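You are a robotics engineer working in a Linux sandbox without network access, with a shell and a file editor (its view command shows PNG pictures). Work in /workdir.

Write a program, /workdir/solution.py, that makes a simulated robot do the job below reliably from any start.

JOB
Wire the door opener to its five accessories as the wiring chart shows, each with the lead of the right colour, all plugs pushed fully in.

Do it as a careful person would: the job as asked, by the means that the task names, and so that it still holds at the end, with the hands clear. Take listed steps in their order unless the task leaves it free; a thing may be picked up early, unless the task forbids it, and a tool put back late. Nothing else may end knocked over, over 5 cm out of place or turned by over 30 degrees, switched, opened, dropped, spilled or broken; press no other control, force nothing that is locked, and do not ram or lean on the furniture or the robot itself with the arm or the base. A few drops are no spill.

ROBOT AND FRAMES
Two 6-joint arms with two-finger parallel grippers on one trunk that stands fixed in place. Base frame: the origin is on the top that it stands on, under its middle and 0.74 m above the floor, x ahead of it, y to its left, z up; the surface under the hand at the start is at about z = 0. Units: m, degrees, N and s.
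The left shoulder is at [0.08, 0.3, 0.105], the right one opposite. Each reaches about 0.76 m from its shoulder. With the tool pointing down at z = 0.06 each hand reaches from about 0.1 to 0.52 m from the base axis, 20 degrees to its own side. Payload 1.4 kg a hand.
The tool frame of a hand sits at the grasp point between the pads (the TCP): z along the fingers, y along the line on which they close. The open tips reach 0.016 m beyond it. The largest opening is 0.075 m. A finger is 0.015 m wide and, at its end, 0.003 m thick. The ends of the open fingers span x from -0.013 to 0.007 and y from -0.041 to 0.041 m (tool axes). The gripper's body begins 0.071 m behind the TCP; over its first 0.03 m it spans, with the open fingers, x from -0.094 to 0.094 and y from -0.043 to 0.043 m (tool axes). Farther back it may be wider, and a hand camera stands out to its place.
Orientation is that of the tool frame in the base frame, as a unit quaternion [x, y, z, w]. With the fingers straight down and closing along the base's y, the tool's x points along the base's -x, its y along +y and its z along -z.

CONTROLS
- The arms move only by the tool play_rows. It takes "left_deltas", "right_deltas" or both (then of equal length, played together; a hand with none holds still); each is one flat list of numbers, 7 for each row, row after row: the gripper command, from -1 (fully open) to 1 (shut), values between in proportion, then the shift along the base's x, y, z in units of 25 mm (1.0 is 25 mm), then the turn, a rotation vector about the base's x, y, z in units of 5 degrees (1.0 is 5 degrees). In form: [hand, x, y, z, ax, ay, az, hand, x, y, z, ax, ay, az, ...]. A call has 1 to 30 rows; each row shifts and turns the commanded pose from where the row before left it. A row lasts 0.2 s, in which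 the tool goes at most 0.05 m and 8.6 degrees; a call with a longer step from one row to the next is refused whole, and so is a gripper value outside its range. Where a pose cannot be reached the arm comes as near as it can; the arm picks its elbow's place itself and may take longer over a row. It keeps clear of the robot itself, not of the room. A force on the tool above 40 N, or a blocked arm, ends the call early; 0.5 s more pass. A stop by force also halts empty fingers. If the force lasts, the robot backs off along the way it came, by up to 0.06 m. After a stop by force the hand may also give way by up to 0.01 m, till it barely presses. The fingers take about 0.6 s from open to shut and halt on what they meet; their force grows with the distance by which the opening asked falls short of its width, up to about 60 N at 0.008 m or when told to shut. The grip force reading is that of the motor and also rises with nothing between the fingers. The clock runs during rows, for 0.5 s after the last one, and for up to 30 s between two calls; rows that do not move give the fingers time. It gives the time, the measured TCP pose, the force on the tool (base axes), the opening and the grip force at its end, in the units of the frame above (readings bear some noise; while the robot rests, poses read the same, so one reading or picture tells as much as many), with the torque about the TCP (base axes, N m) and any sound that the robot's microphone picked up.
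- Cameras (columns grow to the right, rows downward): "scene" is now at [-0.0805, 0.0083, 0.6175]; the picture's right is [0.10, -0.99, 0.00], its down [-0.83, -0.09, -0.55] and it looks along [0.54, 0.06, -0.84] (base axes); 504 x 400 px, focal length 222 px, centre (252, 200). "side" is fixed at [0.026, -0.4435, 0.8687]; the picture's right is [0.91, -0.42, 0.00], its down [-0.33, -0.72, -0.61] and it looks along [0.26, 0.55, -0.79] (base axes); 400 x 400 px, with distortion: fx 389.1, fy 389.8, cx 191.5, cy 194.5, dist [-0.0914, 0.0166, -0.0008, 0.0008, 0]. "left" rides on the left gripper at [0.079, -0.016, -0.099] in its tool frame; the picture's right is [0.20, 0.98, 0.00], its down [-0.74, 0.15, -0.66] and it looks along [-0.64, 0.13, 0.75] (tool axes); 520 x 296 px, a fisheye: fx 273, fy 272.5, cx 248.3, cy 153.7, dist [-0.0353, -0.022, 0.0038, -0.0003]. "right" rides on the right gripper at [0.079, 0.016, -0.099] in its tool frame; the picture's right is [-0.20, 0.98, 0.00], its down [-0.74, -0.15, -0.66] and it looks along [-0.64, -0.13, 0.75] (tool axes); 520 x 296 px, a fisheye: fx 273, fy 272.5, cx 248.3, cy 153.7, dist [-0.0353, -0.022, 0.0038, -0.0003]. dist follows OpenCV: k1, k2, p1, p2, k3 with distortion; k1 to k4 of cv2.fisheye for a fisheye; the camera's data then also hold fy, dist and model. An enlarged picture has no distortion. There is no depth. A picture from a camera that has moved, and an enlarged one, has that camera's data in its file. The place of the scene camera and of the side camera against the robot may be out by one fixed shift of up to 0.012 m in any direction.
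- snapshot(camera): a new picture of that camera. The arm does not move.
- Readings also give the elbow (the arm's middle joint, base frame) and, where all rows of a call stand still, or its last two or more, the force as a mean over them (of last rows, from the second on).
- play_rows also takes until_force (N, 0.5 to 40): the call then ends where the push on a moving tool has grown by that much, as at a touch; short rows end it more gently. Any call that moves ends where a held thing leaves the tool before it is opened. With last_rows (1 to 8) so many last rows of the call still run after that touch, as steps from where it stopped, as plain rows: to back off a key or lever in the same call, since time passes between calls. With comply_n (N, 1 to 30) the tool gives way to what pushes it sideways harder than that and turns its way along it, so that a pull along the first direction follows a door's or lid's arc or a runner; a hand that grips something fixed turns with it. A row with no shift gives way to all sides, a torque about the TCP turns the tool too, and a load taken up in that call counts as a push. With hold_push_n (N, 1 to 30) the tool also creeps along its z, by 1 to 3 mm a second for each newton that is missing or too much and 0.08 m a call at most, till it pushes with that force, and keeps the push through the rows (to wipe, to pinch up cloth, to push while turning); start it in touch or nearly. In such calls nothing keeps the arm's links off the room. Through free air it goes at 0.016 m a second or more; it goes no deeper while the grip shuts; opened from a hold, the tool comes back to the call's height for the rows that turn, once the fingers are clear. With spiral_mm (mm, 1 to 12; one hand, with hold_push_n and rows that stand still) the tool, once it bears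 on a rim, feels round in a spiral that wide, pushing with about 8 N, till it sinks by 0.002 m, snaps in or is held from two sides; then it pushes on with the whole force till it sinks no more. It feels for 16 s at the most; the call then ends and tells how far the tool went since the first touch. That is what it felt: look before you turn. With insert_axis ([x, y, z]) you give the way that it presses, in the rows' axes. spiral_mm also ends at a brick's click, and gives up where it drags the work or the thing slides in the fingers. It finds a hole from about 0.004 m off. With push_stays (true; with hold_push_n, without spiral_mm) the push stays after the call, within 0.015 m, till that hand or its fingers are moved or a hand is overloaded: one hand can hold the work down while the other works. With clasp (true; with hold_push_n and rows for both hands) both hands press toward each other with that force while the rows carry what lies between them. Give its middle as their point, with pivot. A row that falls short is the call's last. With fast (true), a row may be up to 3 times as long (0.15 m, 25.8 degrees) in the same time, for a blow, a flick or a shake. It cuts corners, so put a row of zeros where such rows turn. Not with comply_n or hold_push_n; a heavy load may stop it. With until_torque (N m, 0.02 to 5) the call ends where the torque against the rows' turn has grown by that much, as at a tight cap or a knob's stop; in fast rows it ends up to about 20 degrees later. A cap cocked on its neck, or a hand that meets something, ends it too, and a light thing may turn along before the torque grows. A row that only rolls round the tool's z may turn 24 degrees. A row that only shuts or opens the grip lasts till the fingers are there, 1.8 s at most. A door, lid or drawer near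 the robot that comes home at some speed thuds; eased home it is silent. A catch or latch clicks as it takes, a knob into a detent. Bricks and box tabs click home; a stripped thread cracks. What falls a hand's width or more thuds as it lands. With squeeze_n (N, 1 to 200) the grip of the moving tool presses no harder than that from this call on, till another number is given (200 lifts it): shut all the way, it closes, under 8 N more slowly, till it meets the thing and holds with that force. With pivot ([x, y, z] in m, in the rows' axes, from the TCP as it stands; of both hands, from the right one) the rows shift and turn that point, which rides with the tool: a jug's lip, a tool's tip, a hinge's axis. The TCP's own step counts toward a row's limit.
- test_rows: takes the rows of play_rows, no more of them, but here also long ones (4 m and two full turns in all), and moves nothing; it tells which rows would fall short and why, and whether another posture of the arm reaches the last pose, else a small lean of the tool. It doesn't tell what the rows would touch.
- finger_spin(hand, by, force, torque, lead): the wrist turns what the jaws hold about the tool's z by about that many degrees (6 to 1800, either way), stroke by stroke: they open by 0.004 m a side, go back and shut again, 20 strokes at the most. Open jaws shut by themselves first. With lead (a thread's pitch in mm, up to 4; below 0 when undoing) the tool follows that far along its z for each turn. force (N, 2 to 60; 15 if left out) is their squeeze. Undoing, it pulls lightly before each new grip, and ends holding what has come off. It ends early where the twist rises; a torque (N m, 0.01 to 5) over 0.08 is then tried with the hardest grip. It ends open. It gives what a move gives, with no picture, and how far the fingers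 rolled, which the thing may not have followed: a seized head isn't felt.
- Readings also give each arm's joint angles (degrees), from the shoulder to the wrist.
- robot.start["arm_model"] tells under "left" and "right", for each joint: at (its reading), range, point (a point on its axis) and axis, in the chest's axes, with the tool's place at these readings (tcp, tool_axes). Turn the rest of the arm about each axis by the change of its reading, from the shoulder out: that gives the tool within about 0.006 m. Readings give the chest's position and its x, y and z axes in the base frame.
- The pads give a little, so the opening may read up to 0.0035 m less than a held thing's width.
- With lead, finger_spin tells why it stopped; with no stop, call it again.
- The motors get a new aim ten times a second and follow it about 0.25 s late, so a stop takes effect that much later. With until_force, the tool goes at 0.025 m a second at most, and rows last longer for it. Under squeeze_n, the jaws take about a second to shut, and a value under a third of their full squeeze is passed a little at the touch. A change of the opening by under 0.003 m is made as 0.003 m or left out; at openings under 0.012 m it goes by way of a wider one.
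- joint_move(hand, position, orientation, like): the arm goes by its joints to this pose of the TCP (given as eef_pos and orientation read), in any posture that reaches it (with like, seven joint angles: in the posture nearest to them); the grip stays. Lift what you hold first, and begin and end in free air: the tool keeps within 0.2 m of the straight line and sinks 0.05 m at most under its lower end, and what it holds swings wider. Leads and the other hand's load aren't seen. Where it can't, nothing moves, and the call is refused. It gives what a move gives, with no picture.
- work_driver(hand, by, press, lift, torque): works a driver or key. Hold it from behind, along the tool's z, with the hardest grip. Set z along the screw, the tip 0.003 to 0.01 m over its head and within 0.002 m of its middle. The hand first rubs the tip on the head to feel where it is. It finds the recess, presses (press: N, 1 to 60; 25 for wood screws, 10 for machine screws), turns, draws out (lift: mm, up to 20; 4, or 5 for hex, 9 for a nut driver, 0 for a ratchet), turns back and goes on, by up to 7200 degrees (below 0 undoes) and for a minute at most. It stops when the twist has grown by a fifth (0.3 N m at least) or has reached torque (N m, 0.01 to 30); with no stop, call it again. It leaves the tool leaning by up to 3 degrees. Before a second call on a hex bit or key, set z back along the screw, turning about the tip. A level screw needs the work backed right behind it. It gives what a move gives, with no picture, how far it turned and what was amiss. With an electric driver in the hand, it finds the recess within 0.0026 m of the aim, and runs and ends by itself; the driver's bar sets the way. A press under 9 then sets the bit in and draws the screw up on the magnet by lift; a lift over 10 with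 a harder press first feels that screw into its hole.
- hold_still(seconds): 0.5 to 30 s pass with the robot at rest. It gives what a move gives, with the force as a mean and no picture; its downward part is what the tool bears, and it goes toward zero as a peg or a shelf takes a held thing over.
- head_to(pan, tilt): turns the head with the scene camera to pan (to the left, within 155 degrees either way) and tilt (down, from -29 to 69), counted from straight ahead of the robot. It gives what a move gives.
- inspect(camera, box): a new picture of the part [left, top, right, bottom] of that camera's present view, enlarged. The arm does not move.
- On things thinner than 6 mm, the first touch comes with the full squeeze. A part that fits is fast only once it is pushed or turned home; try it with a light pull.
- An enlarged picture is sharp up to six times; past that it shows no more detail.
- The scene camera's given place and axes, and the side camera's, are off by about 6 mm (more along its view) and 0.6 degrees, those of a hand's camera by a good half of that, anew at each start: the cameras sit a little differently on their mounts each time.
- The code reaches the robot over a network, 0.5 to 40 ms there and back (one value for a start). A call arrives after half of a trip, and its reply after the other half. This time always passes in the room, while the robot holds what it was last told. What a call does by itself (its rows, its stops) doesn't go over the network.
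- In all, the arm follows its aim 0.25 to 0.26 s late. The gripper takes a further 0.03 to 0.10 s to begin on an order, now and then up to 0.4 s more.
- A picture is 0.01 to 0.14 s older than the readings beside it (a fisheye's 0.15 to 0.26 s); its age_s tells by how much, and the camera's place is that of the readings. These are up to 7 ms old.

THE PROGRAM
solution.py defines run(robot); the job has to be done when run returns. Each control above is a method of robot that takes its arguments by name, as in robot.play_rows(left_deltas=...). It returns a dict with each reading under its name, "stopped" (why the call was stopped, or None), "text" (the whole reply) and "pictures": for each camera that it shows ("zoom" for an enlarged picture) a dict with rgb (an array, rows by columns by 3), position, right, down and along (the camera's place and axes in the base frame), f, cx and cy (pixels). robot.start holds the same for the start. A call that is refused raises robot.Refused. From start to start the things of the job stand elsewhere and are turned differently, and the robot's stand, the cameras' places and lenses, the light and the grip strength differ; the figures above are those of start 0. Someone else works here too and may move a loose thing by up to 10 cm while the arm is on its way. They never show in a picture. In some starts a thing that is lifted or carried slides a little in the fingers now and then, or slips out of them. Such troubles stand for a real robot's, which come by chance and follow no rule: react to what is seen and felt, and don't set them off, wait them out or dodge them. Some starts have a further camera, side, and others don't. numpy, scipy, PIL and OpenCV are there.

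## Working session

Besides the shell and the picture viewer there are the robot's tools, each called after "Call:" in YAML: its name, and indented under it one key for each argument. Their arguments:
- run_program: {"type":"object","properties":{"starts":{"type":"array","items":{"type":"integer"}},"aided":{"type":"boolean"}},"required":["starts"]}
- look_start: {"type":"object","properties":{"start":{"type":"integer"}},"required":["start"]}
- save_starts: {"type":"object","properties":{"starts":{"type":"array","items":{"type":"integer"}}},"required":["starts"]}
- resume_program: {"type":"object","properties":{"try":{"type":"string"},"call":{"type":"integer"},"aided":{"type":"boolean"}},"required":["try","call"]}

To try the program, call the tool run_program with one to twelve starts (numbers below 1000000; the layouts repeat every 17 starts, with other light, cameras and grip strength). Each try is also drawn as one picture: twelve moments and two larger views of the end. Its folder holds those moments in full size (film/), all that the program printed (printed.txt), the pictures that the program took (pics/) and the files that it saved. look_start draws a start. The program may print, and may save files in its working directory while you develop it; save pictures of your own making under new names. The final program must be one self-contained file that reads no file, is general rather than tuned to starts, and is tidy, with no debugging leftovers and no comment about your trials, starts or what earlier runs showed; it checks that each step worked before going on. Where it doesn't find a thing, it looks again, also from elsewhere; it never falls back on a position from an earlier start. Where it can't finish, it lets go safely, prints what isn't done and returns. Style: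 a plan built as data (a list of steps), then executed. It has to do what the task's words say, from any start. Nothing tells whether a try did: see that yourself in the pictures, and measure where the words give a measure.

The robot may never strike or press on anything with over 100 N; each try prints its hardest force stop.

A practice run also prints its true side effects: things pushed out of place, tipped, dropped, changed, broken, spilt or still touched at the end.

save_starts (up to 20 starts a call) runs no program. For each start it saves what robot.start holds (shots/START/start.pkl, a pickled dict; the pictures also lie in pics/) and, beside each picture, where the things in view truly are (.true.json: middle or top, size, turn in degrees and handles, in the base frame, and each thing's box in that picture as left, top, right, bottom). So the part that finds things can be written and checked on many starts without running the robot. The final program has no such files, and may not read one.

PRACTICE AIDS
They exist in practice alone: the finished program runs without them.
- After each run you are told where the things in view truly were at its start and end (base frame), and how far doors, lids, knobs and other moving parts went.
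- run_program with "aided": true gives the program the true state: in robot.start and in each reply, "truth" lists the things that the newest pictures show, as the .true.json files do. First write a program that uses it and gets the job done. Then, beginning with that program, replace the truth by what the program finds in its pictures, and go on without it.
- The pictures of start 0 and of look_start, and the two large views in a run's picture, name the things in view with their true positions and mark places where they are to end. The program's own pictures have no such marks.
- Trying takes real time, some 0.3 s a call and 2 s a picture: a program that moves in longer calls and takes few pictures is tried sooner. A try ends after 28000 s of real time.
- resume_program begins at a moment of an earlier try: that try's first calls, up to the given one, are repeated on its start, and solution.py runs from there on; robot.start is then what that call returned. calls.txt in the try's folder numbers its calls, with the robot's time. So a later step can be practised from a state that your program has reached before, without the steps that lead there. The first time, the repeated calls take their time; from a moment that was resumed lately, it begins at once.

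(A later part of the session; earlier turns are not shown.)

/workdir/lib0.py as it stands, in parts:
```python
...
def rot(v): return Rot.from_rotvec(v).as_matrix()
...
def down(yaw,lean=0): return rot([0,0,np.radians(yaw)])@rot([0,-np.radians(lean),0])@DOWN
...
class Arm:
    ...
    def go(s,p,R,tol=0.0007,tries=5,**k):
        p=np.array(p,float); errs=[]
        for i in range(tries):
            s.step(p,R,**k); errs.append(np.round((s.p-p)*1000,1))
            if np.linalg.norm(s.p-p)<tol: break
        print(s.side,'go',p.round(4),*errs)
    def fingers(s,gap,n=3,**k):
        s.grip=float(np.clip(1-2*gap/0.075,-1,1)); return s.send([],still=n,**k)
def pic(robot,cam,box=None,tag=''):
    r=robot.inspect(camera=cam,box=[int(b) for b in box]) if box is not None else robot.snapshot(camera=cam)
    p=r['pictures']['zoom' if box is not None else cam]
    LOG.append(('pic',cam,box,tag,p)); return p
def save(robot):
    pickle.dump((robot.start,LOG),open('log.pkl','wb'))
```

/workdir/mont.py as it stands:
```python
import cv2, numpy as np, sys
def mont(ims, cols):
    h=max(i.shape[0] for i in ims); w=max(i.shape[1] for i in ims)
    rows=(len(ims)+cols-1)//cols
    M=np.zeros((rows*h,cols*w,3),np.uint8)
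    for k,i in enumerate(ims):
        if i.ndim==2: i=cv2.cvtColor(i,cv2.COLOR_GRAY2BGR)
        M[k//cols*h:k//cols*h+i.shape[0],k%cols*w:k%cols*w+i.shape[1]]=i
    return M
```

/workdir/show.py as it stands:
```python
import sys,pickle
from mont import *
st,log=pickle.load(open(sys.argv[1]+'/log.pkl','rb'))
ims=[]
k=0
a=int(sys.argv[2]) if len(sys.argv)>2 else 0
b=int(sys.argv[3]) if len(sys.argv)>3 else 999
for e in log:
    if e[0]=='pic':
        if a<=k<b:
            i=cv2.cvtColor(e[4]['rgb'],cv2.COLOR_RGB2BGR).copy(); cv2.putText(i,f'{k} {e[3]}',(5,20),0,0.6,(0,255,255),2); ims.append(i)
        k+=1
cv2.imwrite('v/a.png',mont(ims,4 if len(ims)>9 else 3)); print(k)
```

View /workdir/v/a.png

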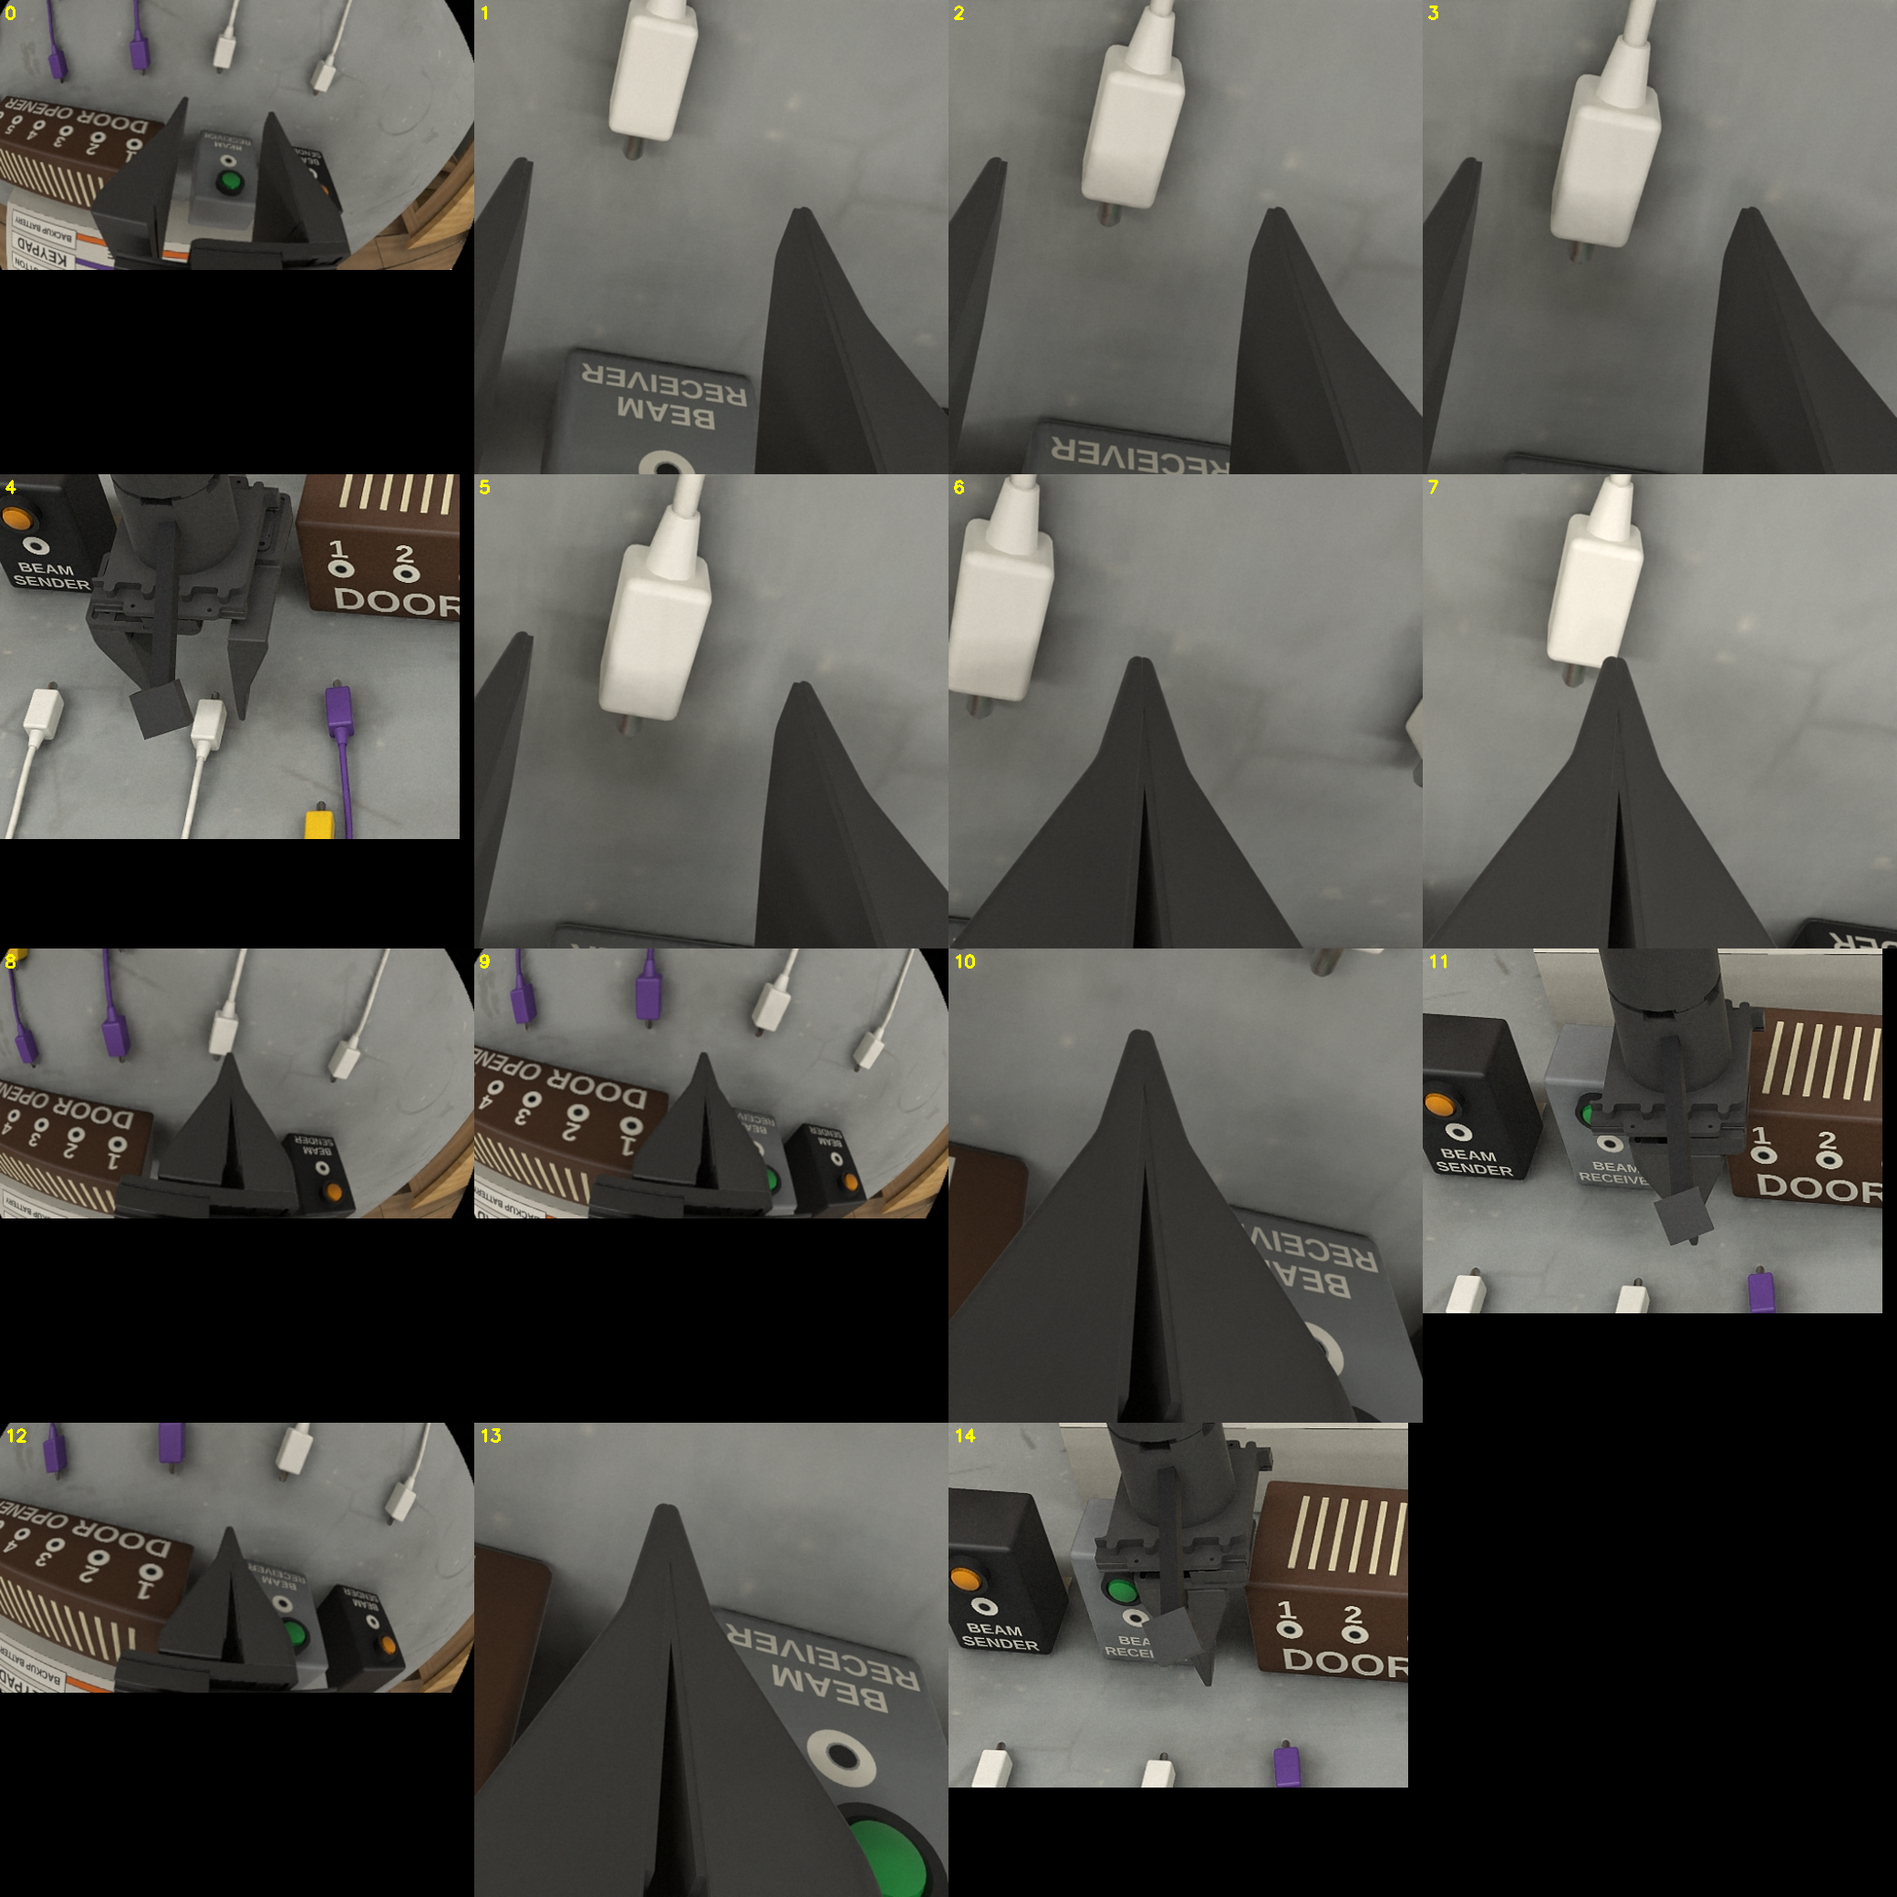

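```bash
cd /workdir; cat > lg.py <<'E'
import sys,pickle,numpy as np
from scipy.spatial.transform import Rotation as Rot
np.set_printoptions(precision=1,suppress=True,linewidth=220,floatmode='fixed')
st,log=pickle.load(open(sys.argv[1]+'/log.pkl','rb'))
k=0
for e in log:
    if e[0]=='pic': print('  pic',k,e[1],e[3]); k+=1
    elif e[0]=='move':
        _,s,pc,Rc,qc,q,r=e
        print(s[0],'%.1f'%r['time'],'cmd',pc*1000,'p',np.array(r[s+'_eef_pos'])*1000,'dq',np.array2string(np.degrees(qc-q),precision=2),'F',np.array(r[s+'_ft_force']),'T',r[s+'_torque'],'gap',r[s+'_finger_gap'])
E
python3 lg.py runs/004_start0
```

```text
l 1.9 cmd [317.4 216.3 120.5] p [317.1 216.4 119.6] dq [ 0.35 -0.96  0.68 -0.81  0.76  0.86] F [ 6.6 -0.5  2.7] T [-0.02, 0.08, -0.04] gap 0.045
l 2.9 cmd [327.4 218.8 127.4] p [319.9 218.0 120.1] dq [-0.31 -1.01 -0.91 -0.81  0.51  0.32] F [-0.1  0.3 -3.0] T [-0.04, 0.08, -0.06] gap 0.045
l 3.8 cmd [317.7 214.3 121.0] p [319.4 216.7 119.8] dq [ 0.42 -1.03  0.79 -0.68 -0.36 -0.36] F [ 6.2 -0.4  2.4] T [0.09, 0.05, 0.07] gap 0.045
  pic 0 left 
l 5.1 cmd [318.4 217.7  72.8] p [318.4 218.3  79.5] dq [-0.21  1.26  0.25 -0.45 -0.42  0.58] F [-1.4 -0.4  2.5] T [0.07, 0.02, -0.07] gap 0.045
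l 6.0 cmd [321.1 211.6  80.3] p [320.1 215.8  79.9] dq [ 0.49  0.97 -1.13  0.72 -0.42  0.30] F [-7.1  3.3 -2.9] T [0.04, -0.08, -0.01] gap 0.045
l 7.0 cmd [313.9 219.1  82.6] p [318.4 217.9  79.7] dq [-0.18 -1.19  0.73  0.35 -0.41 -0.51] F [ 5.3 -2.9  1.0] T [0.07, -0.06, 0.05] gap 0.045
l 7.9 cmd [318.1 213.2  82.1] p [319.1 215.6  80.3] dq [ 0.40 -1.06  0.69 -0.68 -0.36 -0.45] F [ 6.9 -1.5  1.3] T [0.06, 0.1, 0.05] gap 0.045
l 8.8 cmd [313.5 219.9  74.5] p [318.0 218.2  79.6] dq [-0.21  0.79  0.59  0.34 -0.27 -0.36] F [-1.5 -0.9  1.6] T [0.02, -0.08, 0.02] gap 0.045
  pic 1 left 
l 9.9 cmd [317.2 215.3  43.1] p [318.1 216.5  50.2] dq [ 0.45  0.76  0.83 -1.14  0.37  0.51] F [0.9 1.1 3.1] T [0.01, 0.09, -0.02] gap 0.045
l 10.8 cmd [321.1 219.1  51.2] p [320.1 217.7  49.0] dq [-0.23 -1.07  0.57 -0.62  0.28  0.41] F [ 5.7 -1.6  0.3] T [-0.04, 0.05, -0.04] gap 0.045
l 11.8 cmd [320.7 212.6  51.1] p [319.0 215.8  50.1] dq [ 0.43  0.72 -1.06  0.58 -0.31 -0.47] F [-4.7  2.6 -1.5] T [0.04, -0.1, 0.04] gap 0.045
l 12.8 cmd [313.4 222.1  45.1] p [318.2 218.4  49.1] dq [-0.22  0.67  0.45  0.58  0.37 -0.32] F [-0.6 -0.2  1.8] T [-0.04, -0.02, 0.0] gap 0.045
l 13.7 cmd [322.0 213.8  51.7] p [319.5 215.4  50.4] dq [ 0.32  0.71 -1.16  0.67  0.31  0.29] F [-4.4  2.0 -2.3] T [-0.02, -0.02, -0.07] gap 0.045
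  pic 2 left 
l 14.8 cmd [317.5 219.2  24.6] p [319.3 217.4  37.5] dq [-0.46  1.18  1.82 -2.37 -0.50 -0.79] F [-0.5 -2.2  8.6] T [0.38, -0.84, 0.0] gap 0.0448
l 15.7 cmd [315.7 215.2  17.2] p [319.5 215.9  35.6] dq [ 0.07  2.16  2.10 -2.87 -0.72 -0.91] F [-0.9 -0.8 12.4] T [0.34, -1.14, 0.13] gap 0.0448
l 16.6 cmd [312.8 220.9   3.5] p [319.8 217.4  34.7] dq [-0.80  4.78  2.46 -3.42 -0.99 -0.96] F [-7.4 -2.5 19.8] T [0.65, -2.06, 0.07] gap 0.0448
l 17.6 cmd [311.5 220.6  -1.1] p [319.3 217.6  33.1] dq [-0.84  5.25  2.69 -3.85 -1.30 -1.04] F [-10.1  -1.4  22.0] T [0.74, -2.42, 0.08] gap 0.0448
l 18.5 cmd [310.8 220.1  -4.1] p [318.9 217.5  31.7] dq [-0.89  5.48  2.84 -4.18 -1.55 -1.11] F [-7.4 -1.8 24.0] T [0.82, -2.37, 0.05] gap 0.0448
  pic 3 left 
  pic 4 scene 
l 19.4 cmd [310.0 219.8 -10.6] p [318.9 217.5  31.3] dq [-0.92  5.99  3.74 -5.66 -1.77 -1.18] F [-7.6 -3.1 26.4] T [0.89, -2.74, 0.03] gap 0.0448
l 20.3 cmd [309.1 219.6 -16.7] p [317.3 218.1  29.7] dq [-0.94  6.49  4.22 -6.95 -2.04 -1.23] F [-9.8 -4.2 31.2] T [1.08, -3.2, 0.05] gap 0.0448
l 21.3 cmd [309.6 218.8 -24.2] p [317.7 217.9  28.7] dq [-0.98  7.51  4.63 -8.22 -2.32 -1.41] F [-11.0  -3.4  34.1] T [1.25, -3.77, 0.08] gap 0.0446
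l 22.2 cmd [305.1 219.4 -38.7] p [320.4 217.3  34.7] dq [-1.10 11.38  5.52 -9.79 -2.81 -1.67] F [-1.7 -1.9  5.1] T [0.37, -0.6, -0.06] gap 0.0448
l 23.4 cmd [287.3 223.2 -65.6] p [321.7 217.5  31.0] dq [ -1.37  16.39   6.79 -10.84  -3.74  -1.95] F [-3.8 -2.3 20.8] T [0.78, -1.95, 0.0] gap 0.0448
l 24.3 cmd [281.0 220.9 -78.6] p [319.4 218.0  29.2] dq [ -1.71  19.76   5.93 -11.28  -5.60  -2.32] F [-11.3  -0.4  27.9] T [0.84, -2.95, -0.02] gap 0.0448
  pic 5 left 
l 25.6 cmd [281.0 220.9 -78.6] p [317.5 236.9  30.6] dq [  0.03  19.66   6.14 -13.21  -9.14  -3.16] F [-9.4  5.6 29.2] T [-0.17, -3.18, 0.39] gap 0.0
  pic 6 left 
l 26.9 cmd [298.2 192.1 -44.7] p [314.9 235.0  40.8] dq [  2.08  14.51   4.72 -13.00 -13.99  -5.43] F [-7.7 13.7 11.9] T [-0.46, -1.66, 1.15] gap 0.0
l 28.2 cmd [311.6 171.4 -16.0] p [317.7 174.9  46.5] dq [-0.22  9.22  4.58 -9.14 -3.01 -2.96] F [-2.8  2.1 -2.1] T [0.07, 0.05, 0.04] gap 0.0
l 29.5 cmd [313.4 218.6  -1.5] p [321.7 213.4  55.1] dq [-1.30  7.02  5.86 -8.22 -1.36 -0.96] F [ 0.8 -0.7 -3.7] T [-0.04, -0.04, -0.03] gap 0.0
l 30.4 cmd [306.2 223.2  -2.3] p [320.7 218.0  62.1] dq [-1.50  7.07  8.07 -9.73 -2.15 -0.85] F [ 5.1 -2.2 -0.2] T [-0.03, 0.02, -0.1] gap 0.0
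l 31.3 cmd [303.4 219.9  -3.7] p [316.9 217.9  60.8] dq [ -1.63   7.39   7.85 -10.07  -3.40  -1.24] F [ 6.7 -3.8  1.5] T [0.04, 0.01, -0.04] gap 0.0
  pic 7 left 
  pic 8 left 
l 32.7 cmd [336.5 179.6 -18.1] p [346.2 183.1  49.9] dq [-0.65  9.21  4.94 -8.43 -3.68 -1.03] F [-6.5  4.0 -0.8] T [0.04, -0.02, -0.04] gap 0.0
l 33.6 cmd [345.1 175.0  -4.2] p [356.2 179.0  58.2] dq [-0.59  7.32  5.88 -8.12 -3.93 -1.01] F [-3.6  2.3 -2.8] T [0.05, -0.05, -0.06] gap 0.0
l 34.5 cmd [328.3 179.5 -11.3] p [346.7 180.4  54.2] dq [-0.77  7.46  7.12 -8.36 -4.08 -1.24] F [ 4.3 -0.7  1.5] T [0.05, -0.06, -0.03] gap 0.0
l 35.4 cmd [344.4 179.1 -16.2] p [349.6 180.8  53.0] dq [-1.29  8.92  5.28 -9.49 -4.06 -2.14] F [-7.0  1.7 -2.1] T [0.04, 0.03, 0.02] gap 0.0
l 36.3 cmd [342.3 174.4  -3.5] p [351.8 177.9  56.0] dq [-0.66  6.81  5.84 -8.34 -3.93 -1.94] F [-1.8  2.8 -3.4] T [0.03, -0.04, 0.05] gap 0.0
  pic 9 left 
  pic 10 left 
  pic 11 scene 
l 37.7 cmd [369.1 213.0 -17.4] p [371.4 192.5  61.3] dq [-2.97 10.18  5.01 -8.46  0.33 -2.32] F [-9.5 -4.7  3.1] T [0.37, -0.49, -0.16] gap 0.0
l 38.8 cmd [380.6 232.5 -25.6] p [371.9 194.4  61.5] dq [ -4.30  10.66   5.49 -11.17   4.56  -1.84] F [-12.8  -8.3   6.4] T [0.64, -0.81, -0.33] gap 0.0
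l 39.9 cmd [380.4 249.1 -37.6] p [372.4 195.4  60.9] dq [ -5.50  11.25   7.40 -13.56   7.77  -0.48] F [ -3.5 -14.7  17.1] T [0.98, -0.98, -0.73] gap 0.0
l 40.8 cmd [384.7 264.6 -42.4] p [373.4 196.4  59.6] dq [ -6.61  12.37   6.72 -13.61  10.76  -0.15] F [ -6.4 -18.9  17.9] T [1.19, -1.15, -0.84] gap 0.0
l 41.8 cmd [393.7 278.4 -51.8] p [373.8 196.9  59.1] dq [ -7.62  14.76   5.03 -14.35  13.58  -0.40] F [-16.2 -19.5  19.3] T [1.29, -1.75, -0.9] gap 0.0
  pic 12 left 
  pic 13 left 
  pic 14 scene 
```

```bash
cd /workdir; cat > an2.py <<'E'
import json,numpy as np
np.set_printoptions(precision=4,suppress=True)
def cam(n): 
    c=json.load(open(f'runs/002_start0/pics/{n}_zoom.json')); return c
def ray(c,u,v):
    return np.array(c['position']), np.array(c['right'])*(u-c['cx'])/c['f']+np.array(c['down'])*(v-c['cy'])/c['f']+np.array(c['along'])
def onz(c,u,v,z):
    o,d=ray(c,u,v); return o+d*(z-o[2])/d[2]
c1,c2,c3=cam('001'),cam('002'),cam('003')
a=onz(c1,52,281,0); b=onz(c1,444,309,0); print(a,b,np.linalg.norm(a-b),np.degrees(np.arctan2(*(a-b)[[1,0]])))
t=(a-b)/np.linalg.norm(a-b); n=np.cross(t,[0,0,1])
def onf(c,u,v):
    o,d=ray(c,u,v); p=o+d*((a-o)@n)/(d@n); return p, (p-a)@t
for u,v in [(82,238),(147,243),(213,248),(280,253),(346,258),(414,263),(40,190),(463,220),(69,238),(96,238)]: print(*onf(c1,u,v))
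print('acc bottom',onz(c2,560-520,281,0),onz(c2,650-520,288,0),onz(c2,688-520,292,0),onz(c2,785-520,297,0),onz(c2,820-520,301,0),onz(c2,935-520,310,0))
print('acc bottom',onz(c3,1155-1040,230,0),onz(c3,1250-1040,236,0),onz(c3,1303-1040,241,0),onz(c3,1397-1040,247,0))
for c,u,v in [(c2,616-520,243),(c2,754-520,253),(c2,903-520,265),(c3,1182-1040,187),(c3,1333-1040,199)]: print('sock',*onf(c,u,v))
for c,u,v in [(c2,560-520,208),(c2,692-520,231),(c2,985-520,232),(c3,1112-1040,121),(c3,1275-1040,130)]: print('top',*onf(c,u,v))
print('plugs',onz(c1,247,355,0.015),onz(c1,81,372,0.015))
E
python3 an2.py
cat kin.py lib0.py > solution.py; cat >> solution.py <<'E'
def run(robot):
  try:
    L=Arm(robot,'left')
    L.go([0.33,0.1,0.2],down(0),tries=1)
    L.go([0.33,0.05,0.2],down(-80,0),tries=1)
    for g in (0.075,0.015):
        L.fingers(g)
        pic(robot,'scene',[160,40,300,180])
        pic(robot,'side',[120,40,330,250])
    R=rot([np.radians(-50),0,0])@down(-80,0)
    L.go([0.33,0.0,0.2],rot([0,np.radians(-35),0])@down(-80,0),tries=1)
    for g in (0.075,0.015):
        L.fingers(g)
        pic(robot,'scene',[170,40,310,180])
        pic(robot,'side',[120,40,330,250])
    L.go([0.33,0.1,0.15],down(0,35),tries=1)
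    pic(robot,'left')
    L.go([0.33,0.1,0.06],down(0,35),tries=1)
    pic(robot,'left')
    pic(robot,'scene',[170,100,310,240])
    pic(robot,'side',[100,100,300,300])
  finally: save(robot)
E
```

```text
[0.4203 0.1602 0.    ] [ 0.4233 -0.0896  0.    ] 0.24984543915461685 90.68172607787483
[0.4206 0.1371 0.0433] -0.023079146101960456
[0.421  0.0972 0.0429] -0.06302263117007591
[0.4215 0.0568 0.0425] -0.10340506666584257
[0.422  0.016  0.0422] -0.14421013176981323
[ 0.4225 -0.024   0.0418] -0.18422462578374707
[ 0.423  -0.065   0.0416] -0.22524522651650997
[0.4203 0.1586 0.0829] -0.0016365020919274532
[ 0.4232 -0.0876  0.0818] -0.24779167182338158
[0.4205 0.1452 0.0425] -0.014983816663904583
[0.4207 0.1284 0.0442] -0.031771101986629094
acc bottom [ 0.4227 -0.1185  0.    ] [ 0.4229 -0.1776  0.    ] [ 0.4221 -0.2023  0.    ] [ 0.4245 -0.2655  0.    ] [ 0.4235 -0.2879  0.    ] [ 0.4237 -0.3616  0.    ]
acc bottom [0.4192 0.3579 0.    ] [0.4206 0.2952 0.    ] [0.42   0.2601 0.    ] [0.4213 0.1988 0.    ]
sock [ 0.4239 -0.1461  0.0408] -0.30636352679086715
sock [ 0.425  -0.2325  0.0404] -0.39270933407741276
sock [ 0.4261 -0.3251  0.0389] -0.48538518519543905
sock [0.4183 0.3263 0.045 ] 0.1661454889547781
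sock [0.4194 0.232  0.0436] 0.07175863649365632
top [ 0.4235 -0.1054  0.0696] -0.2656507674322412
top [ 0.4245 -0.1892  0.0569] -0.3494489230191935
top [ 0.4265 -0.3585  0.074 ] -0.5187954439430129
top [0.418  0.3523 0.0983] 0.19210656046788807
top [0.4192 0.2553 0.0999] 0.09510136418710465
plugs [0.3635 0.0303 0.015 ] [0.3409 0.1274 0.015 ]
```

Call:
run_program:
  starts: [0]
  aided: true

```text
start 0: the program ran to its end; ended at 17 s after 21 calls; force stops 0; side effects: none; picture: runs/005_start0/film.png
truly, at the start (base frame, m): yellow lead middle [0.161, 0.079, 0.003]; yellow plug middle [0.261, 0.04, 0.008], turned -83.0 degrees; yellow plug middle [0.25, 0.139, 0.008], turned -83.0 degrees; white lead middle [0.222, 0.265, 0.003]; white plug middle [0.319, 0.217, 0.008], turned -89.0 degrees; white plug middle [0.316, 0.317, 0.008], turned -89.0 degrees; red lead middle [0.215, -0.102, 0.003]; red plug middle [0.321, -0.087, 0.008], turned -110.0 degrees; red plug middle [0.287, -0.181, 0.008], turned -110.0 degrees; purple lead middle [0.254, 0.071, 0.003]; purple plug middle [0.336, 0.142, 0.008], turned -77.0 degrees; purple plug middle [0.358, 0.044, 0.008], turned -77.0 degrees; orange lead middle [0.275, -0.207, 0.003]; orange plug middle [0.373, -0.163, 0.008], turned -94.0 degrees; orange plug middle [0.366, -0.263, 0.008], turned -94.0 degrees; wiring chart middle [0.66, 0.119, 0.168], turned -85.0 degrees
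truly, at the end (base frame, m): yellow lead middle [0.161, 0.079, 0.003]; yellow plug middle [0.261, 0.04, 0.008], turned -83.0 degrees; yellow plug middle [0.25, 0.139, 0.008], turned -83.0 degrees; white lead middle [0.222, 0.265, 0.003]; white plug middle [0.319, 0.217, 0.008], turned -89.0 degrees; white plug middle [0.316, 0.317, 0.008], turned -89.0 degrees; red lead middle [0.215, -0.102, 0.003]; red plug middle [0.321, -0.087, 0.008], turned -110.0 degrees; red plug middle [0.287, -0.181, 0.008], turned -110.0 degrees; purple lead middle [0.254, 0.071, 0.003]; purple plug middle [0.336, 0.142, 0.008], turned -77.0 degrees; purple plug middle [0.358, 0.044, 0.008], turned -77.0 degrees; orange lead middle [0.275, -0.207, 0.003]; orange plug middle [0.373, -0.163, 0.008], turned -94.0 degrees; orange plug middle [0.366, -0.263, 0.008], turned -94.0 degrees; wiring chart middle [0.66, 0.119, 0.168], turned -85.0 degrees
left go [0.33 0.1  0.2 ] [ 29.7  85.1 -48.5]
left go [0.33 0.05 0.2 ] [ 11.6 106.6 -39.1]
left go [0.33 0.   0.2 ] [-121.4   13.    -0.5]
left go [0.33 0.1  0.15] [ 85.7 -14.1 -16.4]
left go [0.33 0.1  0.06] [ 35.5 -30.   51.6]
```

```bash
cd /workdir; python3 show.py runs/005_start0; python3 -c "
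import pickle
st,log=pickle.load(open('runs/005_start0/log.pkl','rb'))
for e in log:
    if e[0]=='move': print(e[6]['stopped'], e[6]['text'][:330].replace('\n',' | '), e[6]['text'].split('tilt')[-1])
"
```

```text
12
None time: 1.9 | left_eef_pos: [0.3597, 0.1851, 0.1515] | left_orientation: [0.004, 1.0, 0.0, -0.013] | left_ft_force: [-0.1, 0.9, -3.3] | left_torque: [-0.06, -0.05, -0.04] | left_finger_gap: 0.075 | left_gripper_force: 0.1 | left_joint angles: [18.3, 22.2, 0.0, 72.2, 87.1, 89.5, 17.8] | left_elbow: [0.1738, 0.2619, 0.3491] | left hand out of reach,  : [5.9, 56.8]
None time: 3.3 | left_eef_pos: [0.3416, 0.1566, 0.1609] | left_orientation: [0.161, 0.987, -0.003, 0.0] | left_ft_force: [7.8, -2.3, 3.2] | left_torque: [-0.08, -0.02, 0.03] | left_finger_gap: 0.075 | left_gripper_force: 0.2 | left_joint angles: [25.8, 20.4, 0.0, 72.3, 87.3, 89.7, 7.1] | left_elbow: [0.161, 0.251, 0.353] | left hand out of reach, appr : [5.9, 56.8]
None time: 4.4 | left_eef_pos: [0.3416, 0.157, 0.1609] | left_orientation: [0.167, 0.986, -0.003, 0.0] | left_ft_force: [7.5, -2.5, 3.4] | left_mean force: [7.58, -2.9, 3.43] | left_torque: [-0.05, 0.0, 0.02] | left_finger_gap: 0.075 | left_gripper_force: 0.0 | left_joint angles: [25.8, 20.3, 0.0, 72.3, 87.3, 89.7, 6.6] | left_elbow: [0.161, 0.251, 0. : [5.9, 56.8]
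None time: 6.1 | left_eef_pos: [0.3409, 0.1581, 0.16] | left_orientation: [0.169, 0.986, -0.001, -0.002] | left_ft_force: [5.0, -2.1, 2.1] | left_mean force: [6.88, -2.91, 2.78] | left_torque: [-0.04, -0.01, 0.02] | left_finger_gap: 0.0146 | left_gripper_force: 0.1 | left_joint angles: [25.8, 20.3, 0.0, 72.6, 87.3, 89.8, 6.3] | left_elbow: [0.161, 0.2 : [5.9, 56.8]
None time: 9.3 | left_eef_pos: [0.2086, 0.013, 0.1995] | left_orientation: [0.616, 0.731, 0.02, 0.293] | left_ft_force: [2.6, -5.4, 4.9] | left_torque: [0.02, 0.11, 0.03] | left_finger_gap: 0.0146 | left_gripper_force: 0.2 | left_joint angles: [74.3, -4.1, 0.0, 96.0, 60.1, 110.2, -11.0] | left_elbow: [0.0602, 0.2991, 0.368] | right_eef_pos: [0.3989, - : [5.9, 56.8]
None time: 10.8 | left_eef_pos: [0.209, 0.0129, 0.1998] | left_orientation: [0.616, 0.731, 0.022, 0.293] | left_ft_force: [1.5, -5.6, 3.7] | left_mean force: [2.19, -5.0, 3.75] | left_torque: [0.03, 0.11, -0.02] | left_finger_gap: 0.075 | left_gripper_force: 0.0 | left_joint angles: [74.3, -4.1, 0.0, 96.0, 60.0, 110.4, -11.1] | left_elbow: [0.0602, 0. : [5.9, 56.8]
None time: 12.3 | left_eef_pos: [0.2089, 0.0129, 0.1997] | left_orientation: [0.616, 0.731, 0.022, 0.293] | left_ft_force: [1.9, -5.3, 4.1] | left_mean force: [2.08, -5.21, 3.64] | left_torque: [0.06, 0.15, 0.01] | left_finger_gap: 0.0146 | left_gripper_force: 0.0 | left_joint angles: [74.3, -4.1, 0.0, 96.0, 60.0, 110.4, -11.1] | left_elbow: [0.0602,  : [5.9, 56.8]
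None time: 15.7 | left_eef_pos: [0.4157, 0.0859, 0.1336] | left_orientation: [0.013, 0.948, 0.01, 0.318] | left_ft_force: [-5.4, 4.1, -2.6] | left_torque: [0.03, 0.11, -0.11] | left_finger_gap: 0.0146 | left_gripper_force: 0.1 | left_joint angles: [36.8, 11.4, 0.0, 94.0, 43.6, 111.6, 29.1] | left_elbow: [0.118, 0.2571, 0.3639] | right_eef_pos: [0.3989 : [5.9, 56.8]
None time: 17.2 | left_eef_pos: [0.3655, 0.07, 0.1116] | left_orientation: [0.005, 0.949, 0.004, 0.315] | left_ft_force: [6.0, -4.0, 2.4] | left_torque: [0.04, 0.11, -0.09] | left_finger_gap: 0.0146 | left_gripper_force: 0.1 | left_joint angles: [43.7, 6.3, 0.0, 104.5, 41.0, 114.5, 36.9] | left_elbow: [0.0949, 0.2662, 0.367] | right_eef_pos: [0.3989,  : [5.9, 56.8]
```

View /workdir/v/a.png

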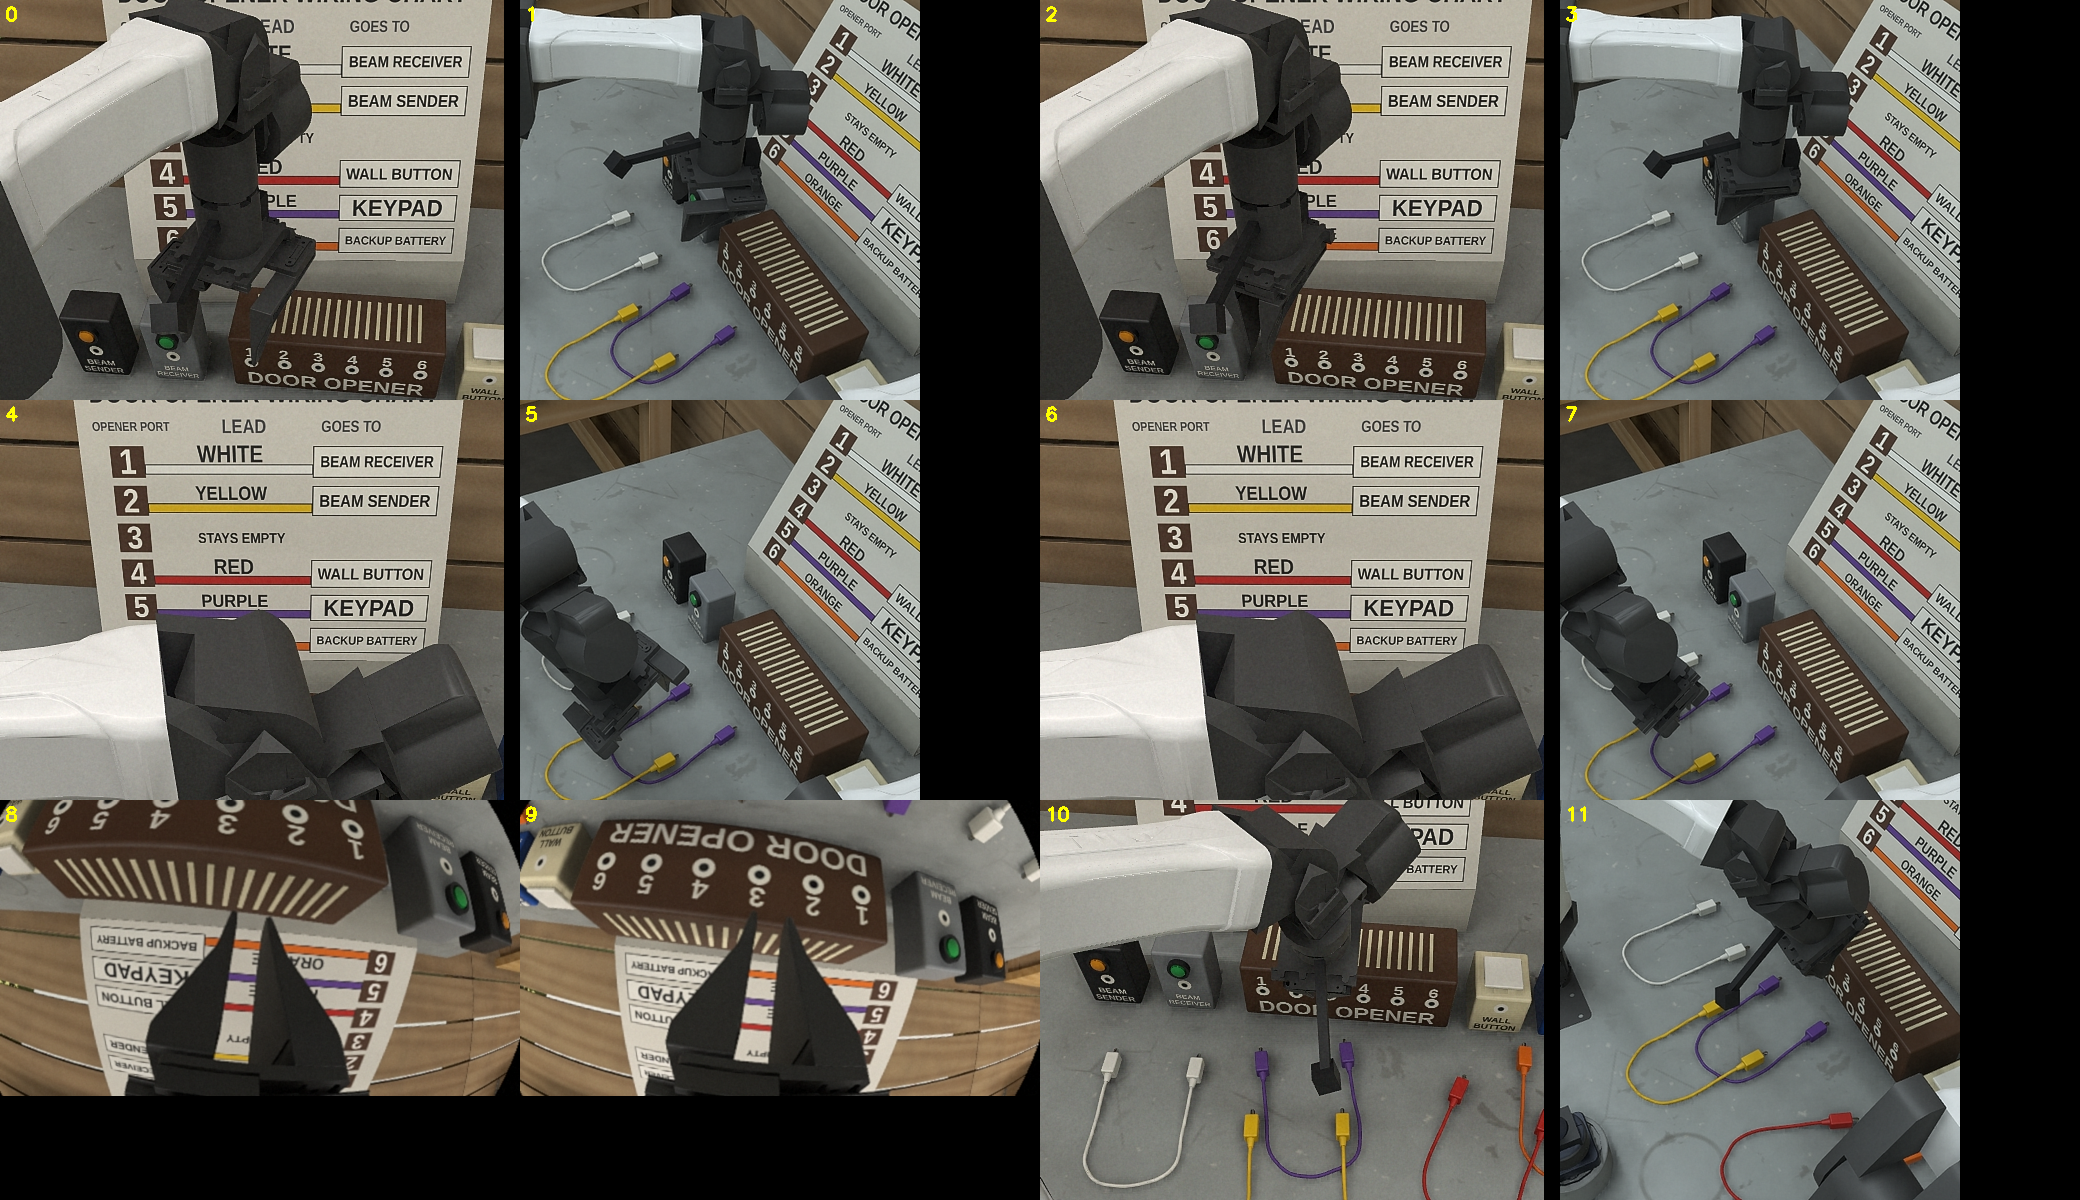

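```bash
cd /workdir; python3 - <<'E'
import json,glob,numpy as np,pickle
for s in range(17):
    t=json.load(open(f'shots/{s}/pics/000_scene.true.json'))['things']
    st=pickle.load(open(f'shots/{s}/start.pkl','rb'))
    ch=[x for x in t if x['name']=='wiring chart'][0]
    print(s,'chart',ch['centre'][:2],ch['yaw']+90,list(st['pictures']), st['pictures']['scene']['f'],st['pictures']['left']['f'],st['pictures']['scene']['position'])
    print('    ',' '.join('%s(%d,%d,%d%s)'%(x['name'][0],x['centre'][0]*1000,x['centre'][1]*1000,x['yaw']+90,'' if x['tilt']==90 else ' t%d'%x['tilt']) for x in t if 'plug' in x['name']))
E
cat kin.py lib0.py > solution.py; cat >> solution.py <<'E'
def around(robot,cam,P,half):
    p=pic(robot,cam)
    v=np.array([p['right'],p['down'],p['along']])@(np.array(P)-p['position'])
    uv=cv2.fisheye.projectPoints(v.reshape(1,1,3),np.zeros(3),np.zeros(3),np.array([[p['f'],0,p['cx']],[0,p['fy'],p['cy']],[0,0,1]]),np.array(p['dist']))[0].ravel()
    uv=np.clip(uv,half,[520-half,296-half])
    return pic(robot,cam,[uv[0]-half,uv[1]-half,uv[0]+half,uv[1]+half])
def run(robot):
  try:
    rng=np.random.default_rng(1)
    L=Arm(robot,'left'); Rr=Arm(robot,'right')
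    for A,sg in ((L,1),(Rr,-1)):
        A.go([0.35,0.3*sg,0.13],down(0,20),tries=1)
    for b in ([145,125,235,195],[215,130,305,200],[300,135,390,205]): pic(robot,'scene',b)
    P=np.array([0.336,0.142,0.008])
    L.go([0.33,0.145,0.06],down(-75,15),tries=2); around(robot,'left',P,45)
    L.go([0.31,0.14,0.06],down(-45,15),tries=2); around(robot,'left',P,45)
    L.go([0.32,0.14,0.05],down(0,28),tries=2); around(robot,'left',P,45)
    L.go([0.37,0.15,0.05],down(0,28),tries=2); around(robot,'left',[0.414,0.148,0.04],44)
    L.go([0.36,0.16,0.06],down(-25,28),tries=2); around(robot,'left',[0.414,0.148,0.04],44)
    for A,sg in ((L,1),(Rr,-1)):
        for y in list(np.linspace(0.0,0.36,9))+list(np.linspace(0.34,0.02,9)):
            A.go([rng.uniform(0.29,0.36),y*sg,rng.uniform(0.05,0.1)],down(rng.uniform(-20,20)-20*sg*(y-0.1),rng.uniform(20,35)),tries=1)
            pic(robot,A.side,tag='cal')
        A.go([0.33,0.3*sg,0.13],down(0,20),tries=1)
  finally: save(robot)
E
```

```text
0 chart [0.66, 0.119] 5.0 ['scene', 'right', 'left', 'side'] 222.4 273.0 [-0.0805  0.0083  0.6175]
     y(261,40,7) y(250,139,7) w(319,217,1) w(316,317,1) r(321,-87,-20) r(287,-181,-20) p(336,142,13) p(358,44,13) o(373,-163,-4) o(366,-263,-4)
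1 chart [0.676, 0.023] 1.0 ['scene', 'right', 'left', 'side'] 204.4 273.0 [-0.0792 -0.0031  0.6184]
     y(328,11,36) y(271,83,33) w(322,168,-10) w(340,267,-10) r(361,-116,5) r(371,-216,6) p(355,54,3) p(311,-66,-10 t89) o(347,-294,-32) o(295,-379,-32)
2 chart [0.663, 0.018] -3.0 ['scene', 'right', 'left', 'side'] 207.4 273.0 [-0.085  -0.0079  0.613 ]
     y(313,134,-2) y(317,234,-2 t89) w(338,287,33) w(283,371,33) r(252,9,-18) r(222,-87,-18) p(365,-58,-1) p(364,-158,-1) o(325,-267,12) o(346,-365,12)
3 chart [0.649, 0.009] 2.0 ['scene', 'right', 'left', 'side'] 202.4 273.0 [-0.0898 -0.0122  0.6092]
     y(263,-55,22 t89) y(226,38,22) w(363,265,21) w(326,358,21) r(350,-179,-16) r(323,-276,-16) p(333,33,2) p(337,-67,2) o(306,-332,-6) o(296,-431,-6)
4 chart [0.636, 0.037] 0.0 ['scene', 'right', 'left', 'side'] 188.0 273.0 [-0.0842  0.0031  0.6133]
     y(277,100,-27) y(323,189,-27) w(349,279,-1) w(351,379,-1) r(357,-86,-12) r(336,-184,-12) p(367,109,-8) p(353,10,-8) o(306,-269,-36) o(247,-349,-36)
5 chart [0.654, -0.029] 4.0 ['scene', 'right', 'left', 'side'] 261.2 273.0 [-0.0803 -0.0071  0.6175]
     y(363,-1,20) y(323,97,25) w(295,259,16) w(267,355,16) r(241,0,23) r(281,-91,24) p(347,43,-8) p(332,-49,-3) o(253,-290,23) o(292,-382,23)
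6 chart [0.651, 0.017] -2.0 ['scene', 'right', 'left', 'side'] 205.8 273.0 [-0.0787  0.0016  0.6189]
     y(342,94,5) y(333,194,5) w(260,256,-15) w(286,353,-15) r(281,-24,13) r(304,-121,13) p(325,135,16) p(352,39,16) o(293,-278,26) o(336,-368,26)
7 chart [0.665, -0.021] -3.0 ['scene', 'right', 'left', 'side'] 224.4 273.0 [-0.0784  0.0012  0.6192]
     y(310,134,-14) y(335,231,-14) w(266,186,-12) w(287,284,-12) r(326,-132,-27) r(281,-221,-27) p(356,69,-13) p(334,-28,-13) o(373,-272,-7) o(360,-371,-7)
8 chart [0.641, -0.111] -5.0 ['scene', 'right', 'left', 'side'] 223.5 273.0 [-0.0878 -0.0144  0.6113]
     y(286,-73,2) y(282,29,-2 t88) w(273,204,-4) w(279,303,-4) r(254,-139,19) r(288,-234,19) p(356,86,-5) p(347,-14,-5) o(292,-366,35) o(350,-448,35)
9 chart [0.674, 0.033] -1.0 ['scene', 'right', 'left', 'side'] 252.0 273.0 [-0.0807  0.0034  0.6167]
     y(292,117,3) y(286,217,3) w(371,322,-18) w(401,417,-18) r(333,1,-1) r(331,-99,-2) p(350,54,1) p(352,-46,1) o(360,-322,-8) o(347,-421,-8)
10 chart [0.654, 0.09] -2.0 ['scene', 'right', 'left', 'side'] 260.1 273.0 [-8.660e-02  1.000e-04  6.111e-01]
     y(270,9,25) y(227,99,25) w(360,336,-35) w(417,418,-35) r(284,-110,28) r(331,-199,28) p(362,158,-10) p(345,59,-10) o(245,-277,22) o(283,-369,22)
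11 chart [0.645, -0.006] -6.0 ['scene', 'right', 'left', 'side'] 255.9 273.0 [-0.0803 -0.0065  0.6175]
     y(251,88,-17) y(281,184,-19 t88) w(370,183,20) w(336,277,20) r(349,-95,-22) r(311,-188,-22) p(318,49,-6) p(306,-50,-6) o(315,-294,-8) o(302,-393,-8)
12 chart [0.672, -0.056] 1.0 ['scene', 'right', 'left', 'side'] 214.1 273.0 [-0.077   0.0053  0.621 ]
     y(341,132,-20) y(375,227,-20) w(229,264,-38) w(290,343,-38) r(346,-102,3) r(352,-202,4) p(326,50,12) p(347,-48,12) o(293,-286,-44) o(257,-335,-27)
13 chart [0.659, 0.078] 5.0 ['scene', 'right', 'left', 'side'] 203.9 273.0 [-0.0729  0.0113  0.6267]
     y(335,0,-12) y(357,98,-12) w(272,254,19) w(239,349,19) r(343,-99,12) r(364,-197,12) p(341,52,1) p(342,-48,1) o(322,-248,16) o(350,-344,16)
14 chart [0.649, 0.028] 3.0 ['scene', 'right', 'left', 'side'] 258.7 273.0 [-0.0798  0.0068  0.618 ]
     y(355,-4,12) y(339,96,11) w(322,277,24) w(281,368,24) r(236,-89,34) r(292,-172,34) p(316,53,-9) p(305,-46,-7) o(356,-176,-5) o(348,-276,-5)
15 chart [0.659, 0.158] 1.0 ['scene', 'right', 'left', 'side'] 228.2 273.0 [-0.0883  0.0114  0.6104]
     y(293,214,-27) y(338,303,-26) w(288,361,18) w(255,456,19) r(333,99,-7) r(319,0,-8) p(360,158,7) p(371,58,7) o(315,-144,10) o(332,-242,10)
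16 chart [0.66, 0.11] -2.0 ['scene', 'right', 'left', 'side'] 207.6 273.0 [-0.0774 -0.0047  0.6204]
     y(246,23,7 t88) y(234,123,7) w(318,183,-23) w(358,275,-23) r(316,-121,-29) r(267,-209,-29) p(325,77,-13) p(302,-20,-13) o(325,-324,26) o(368,-415,26)
```

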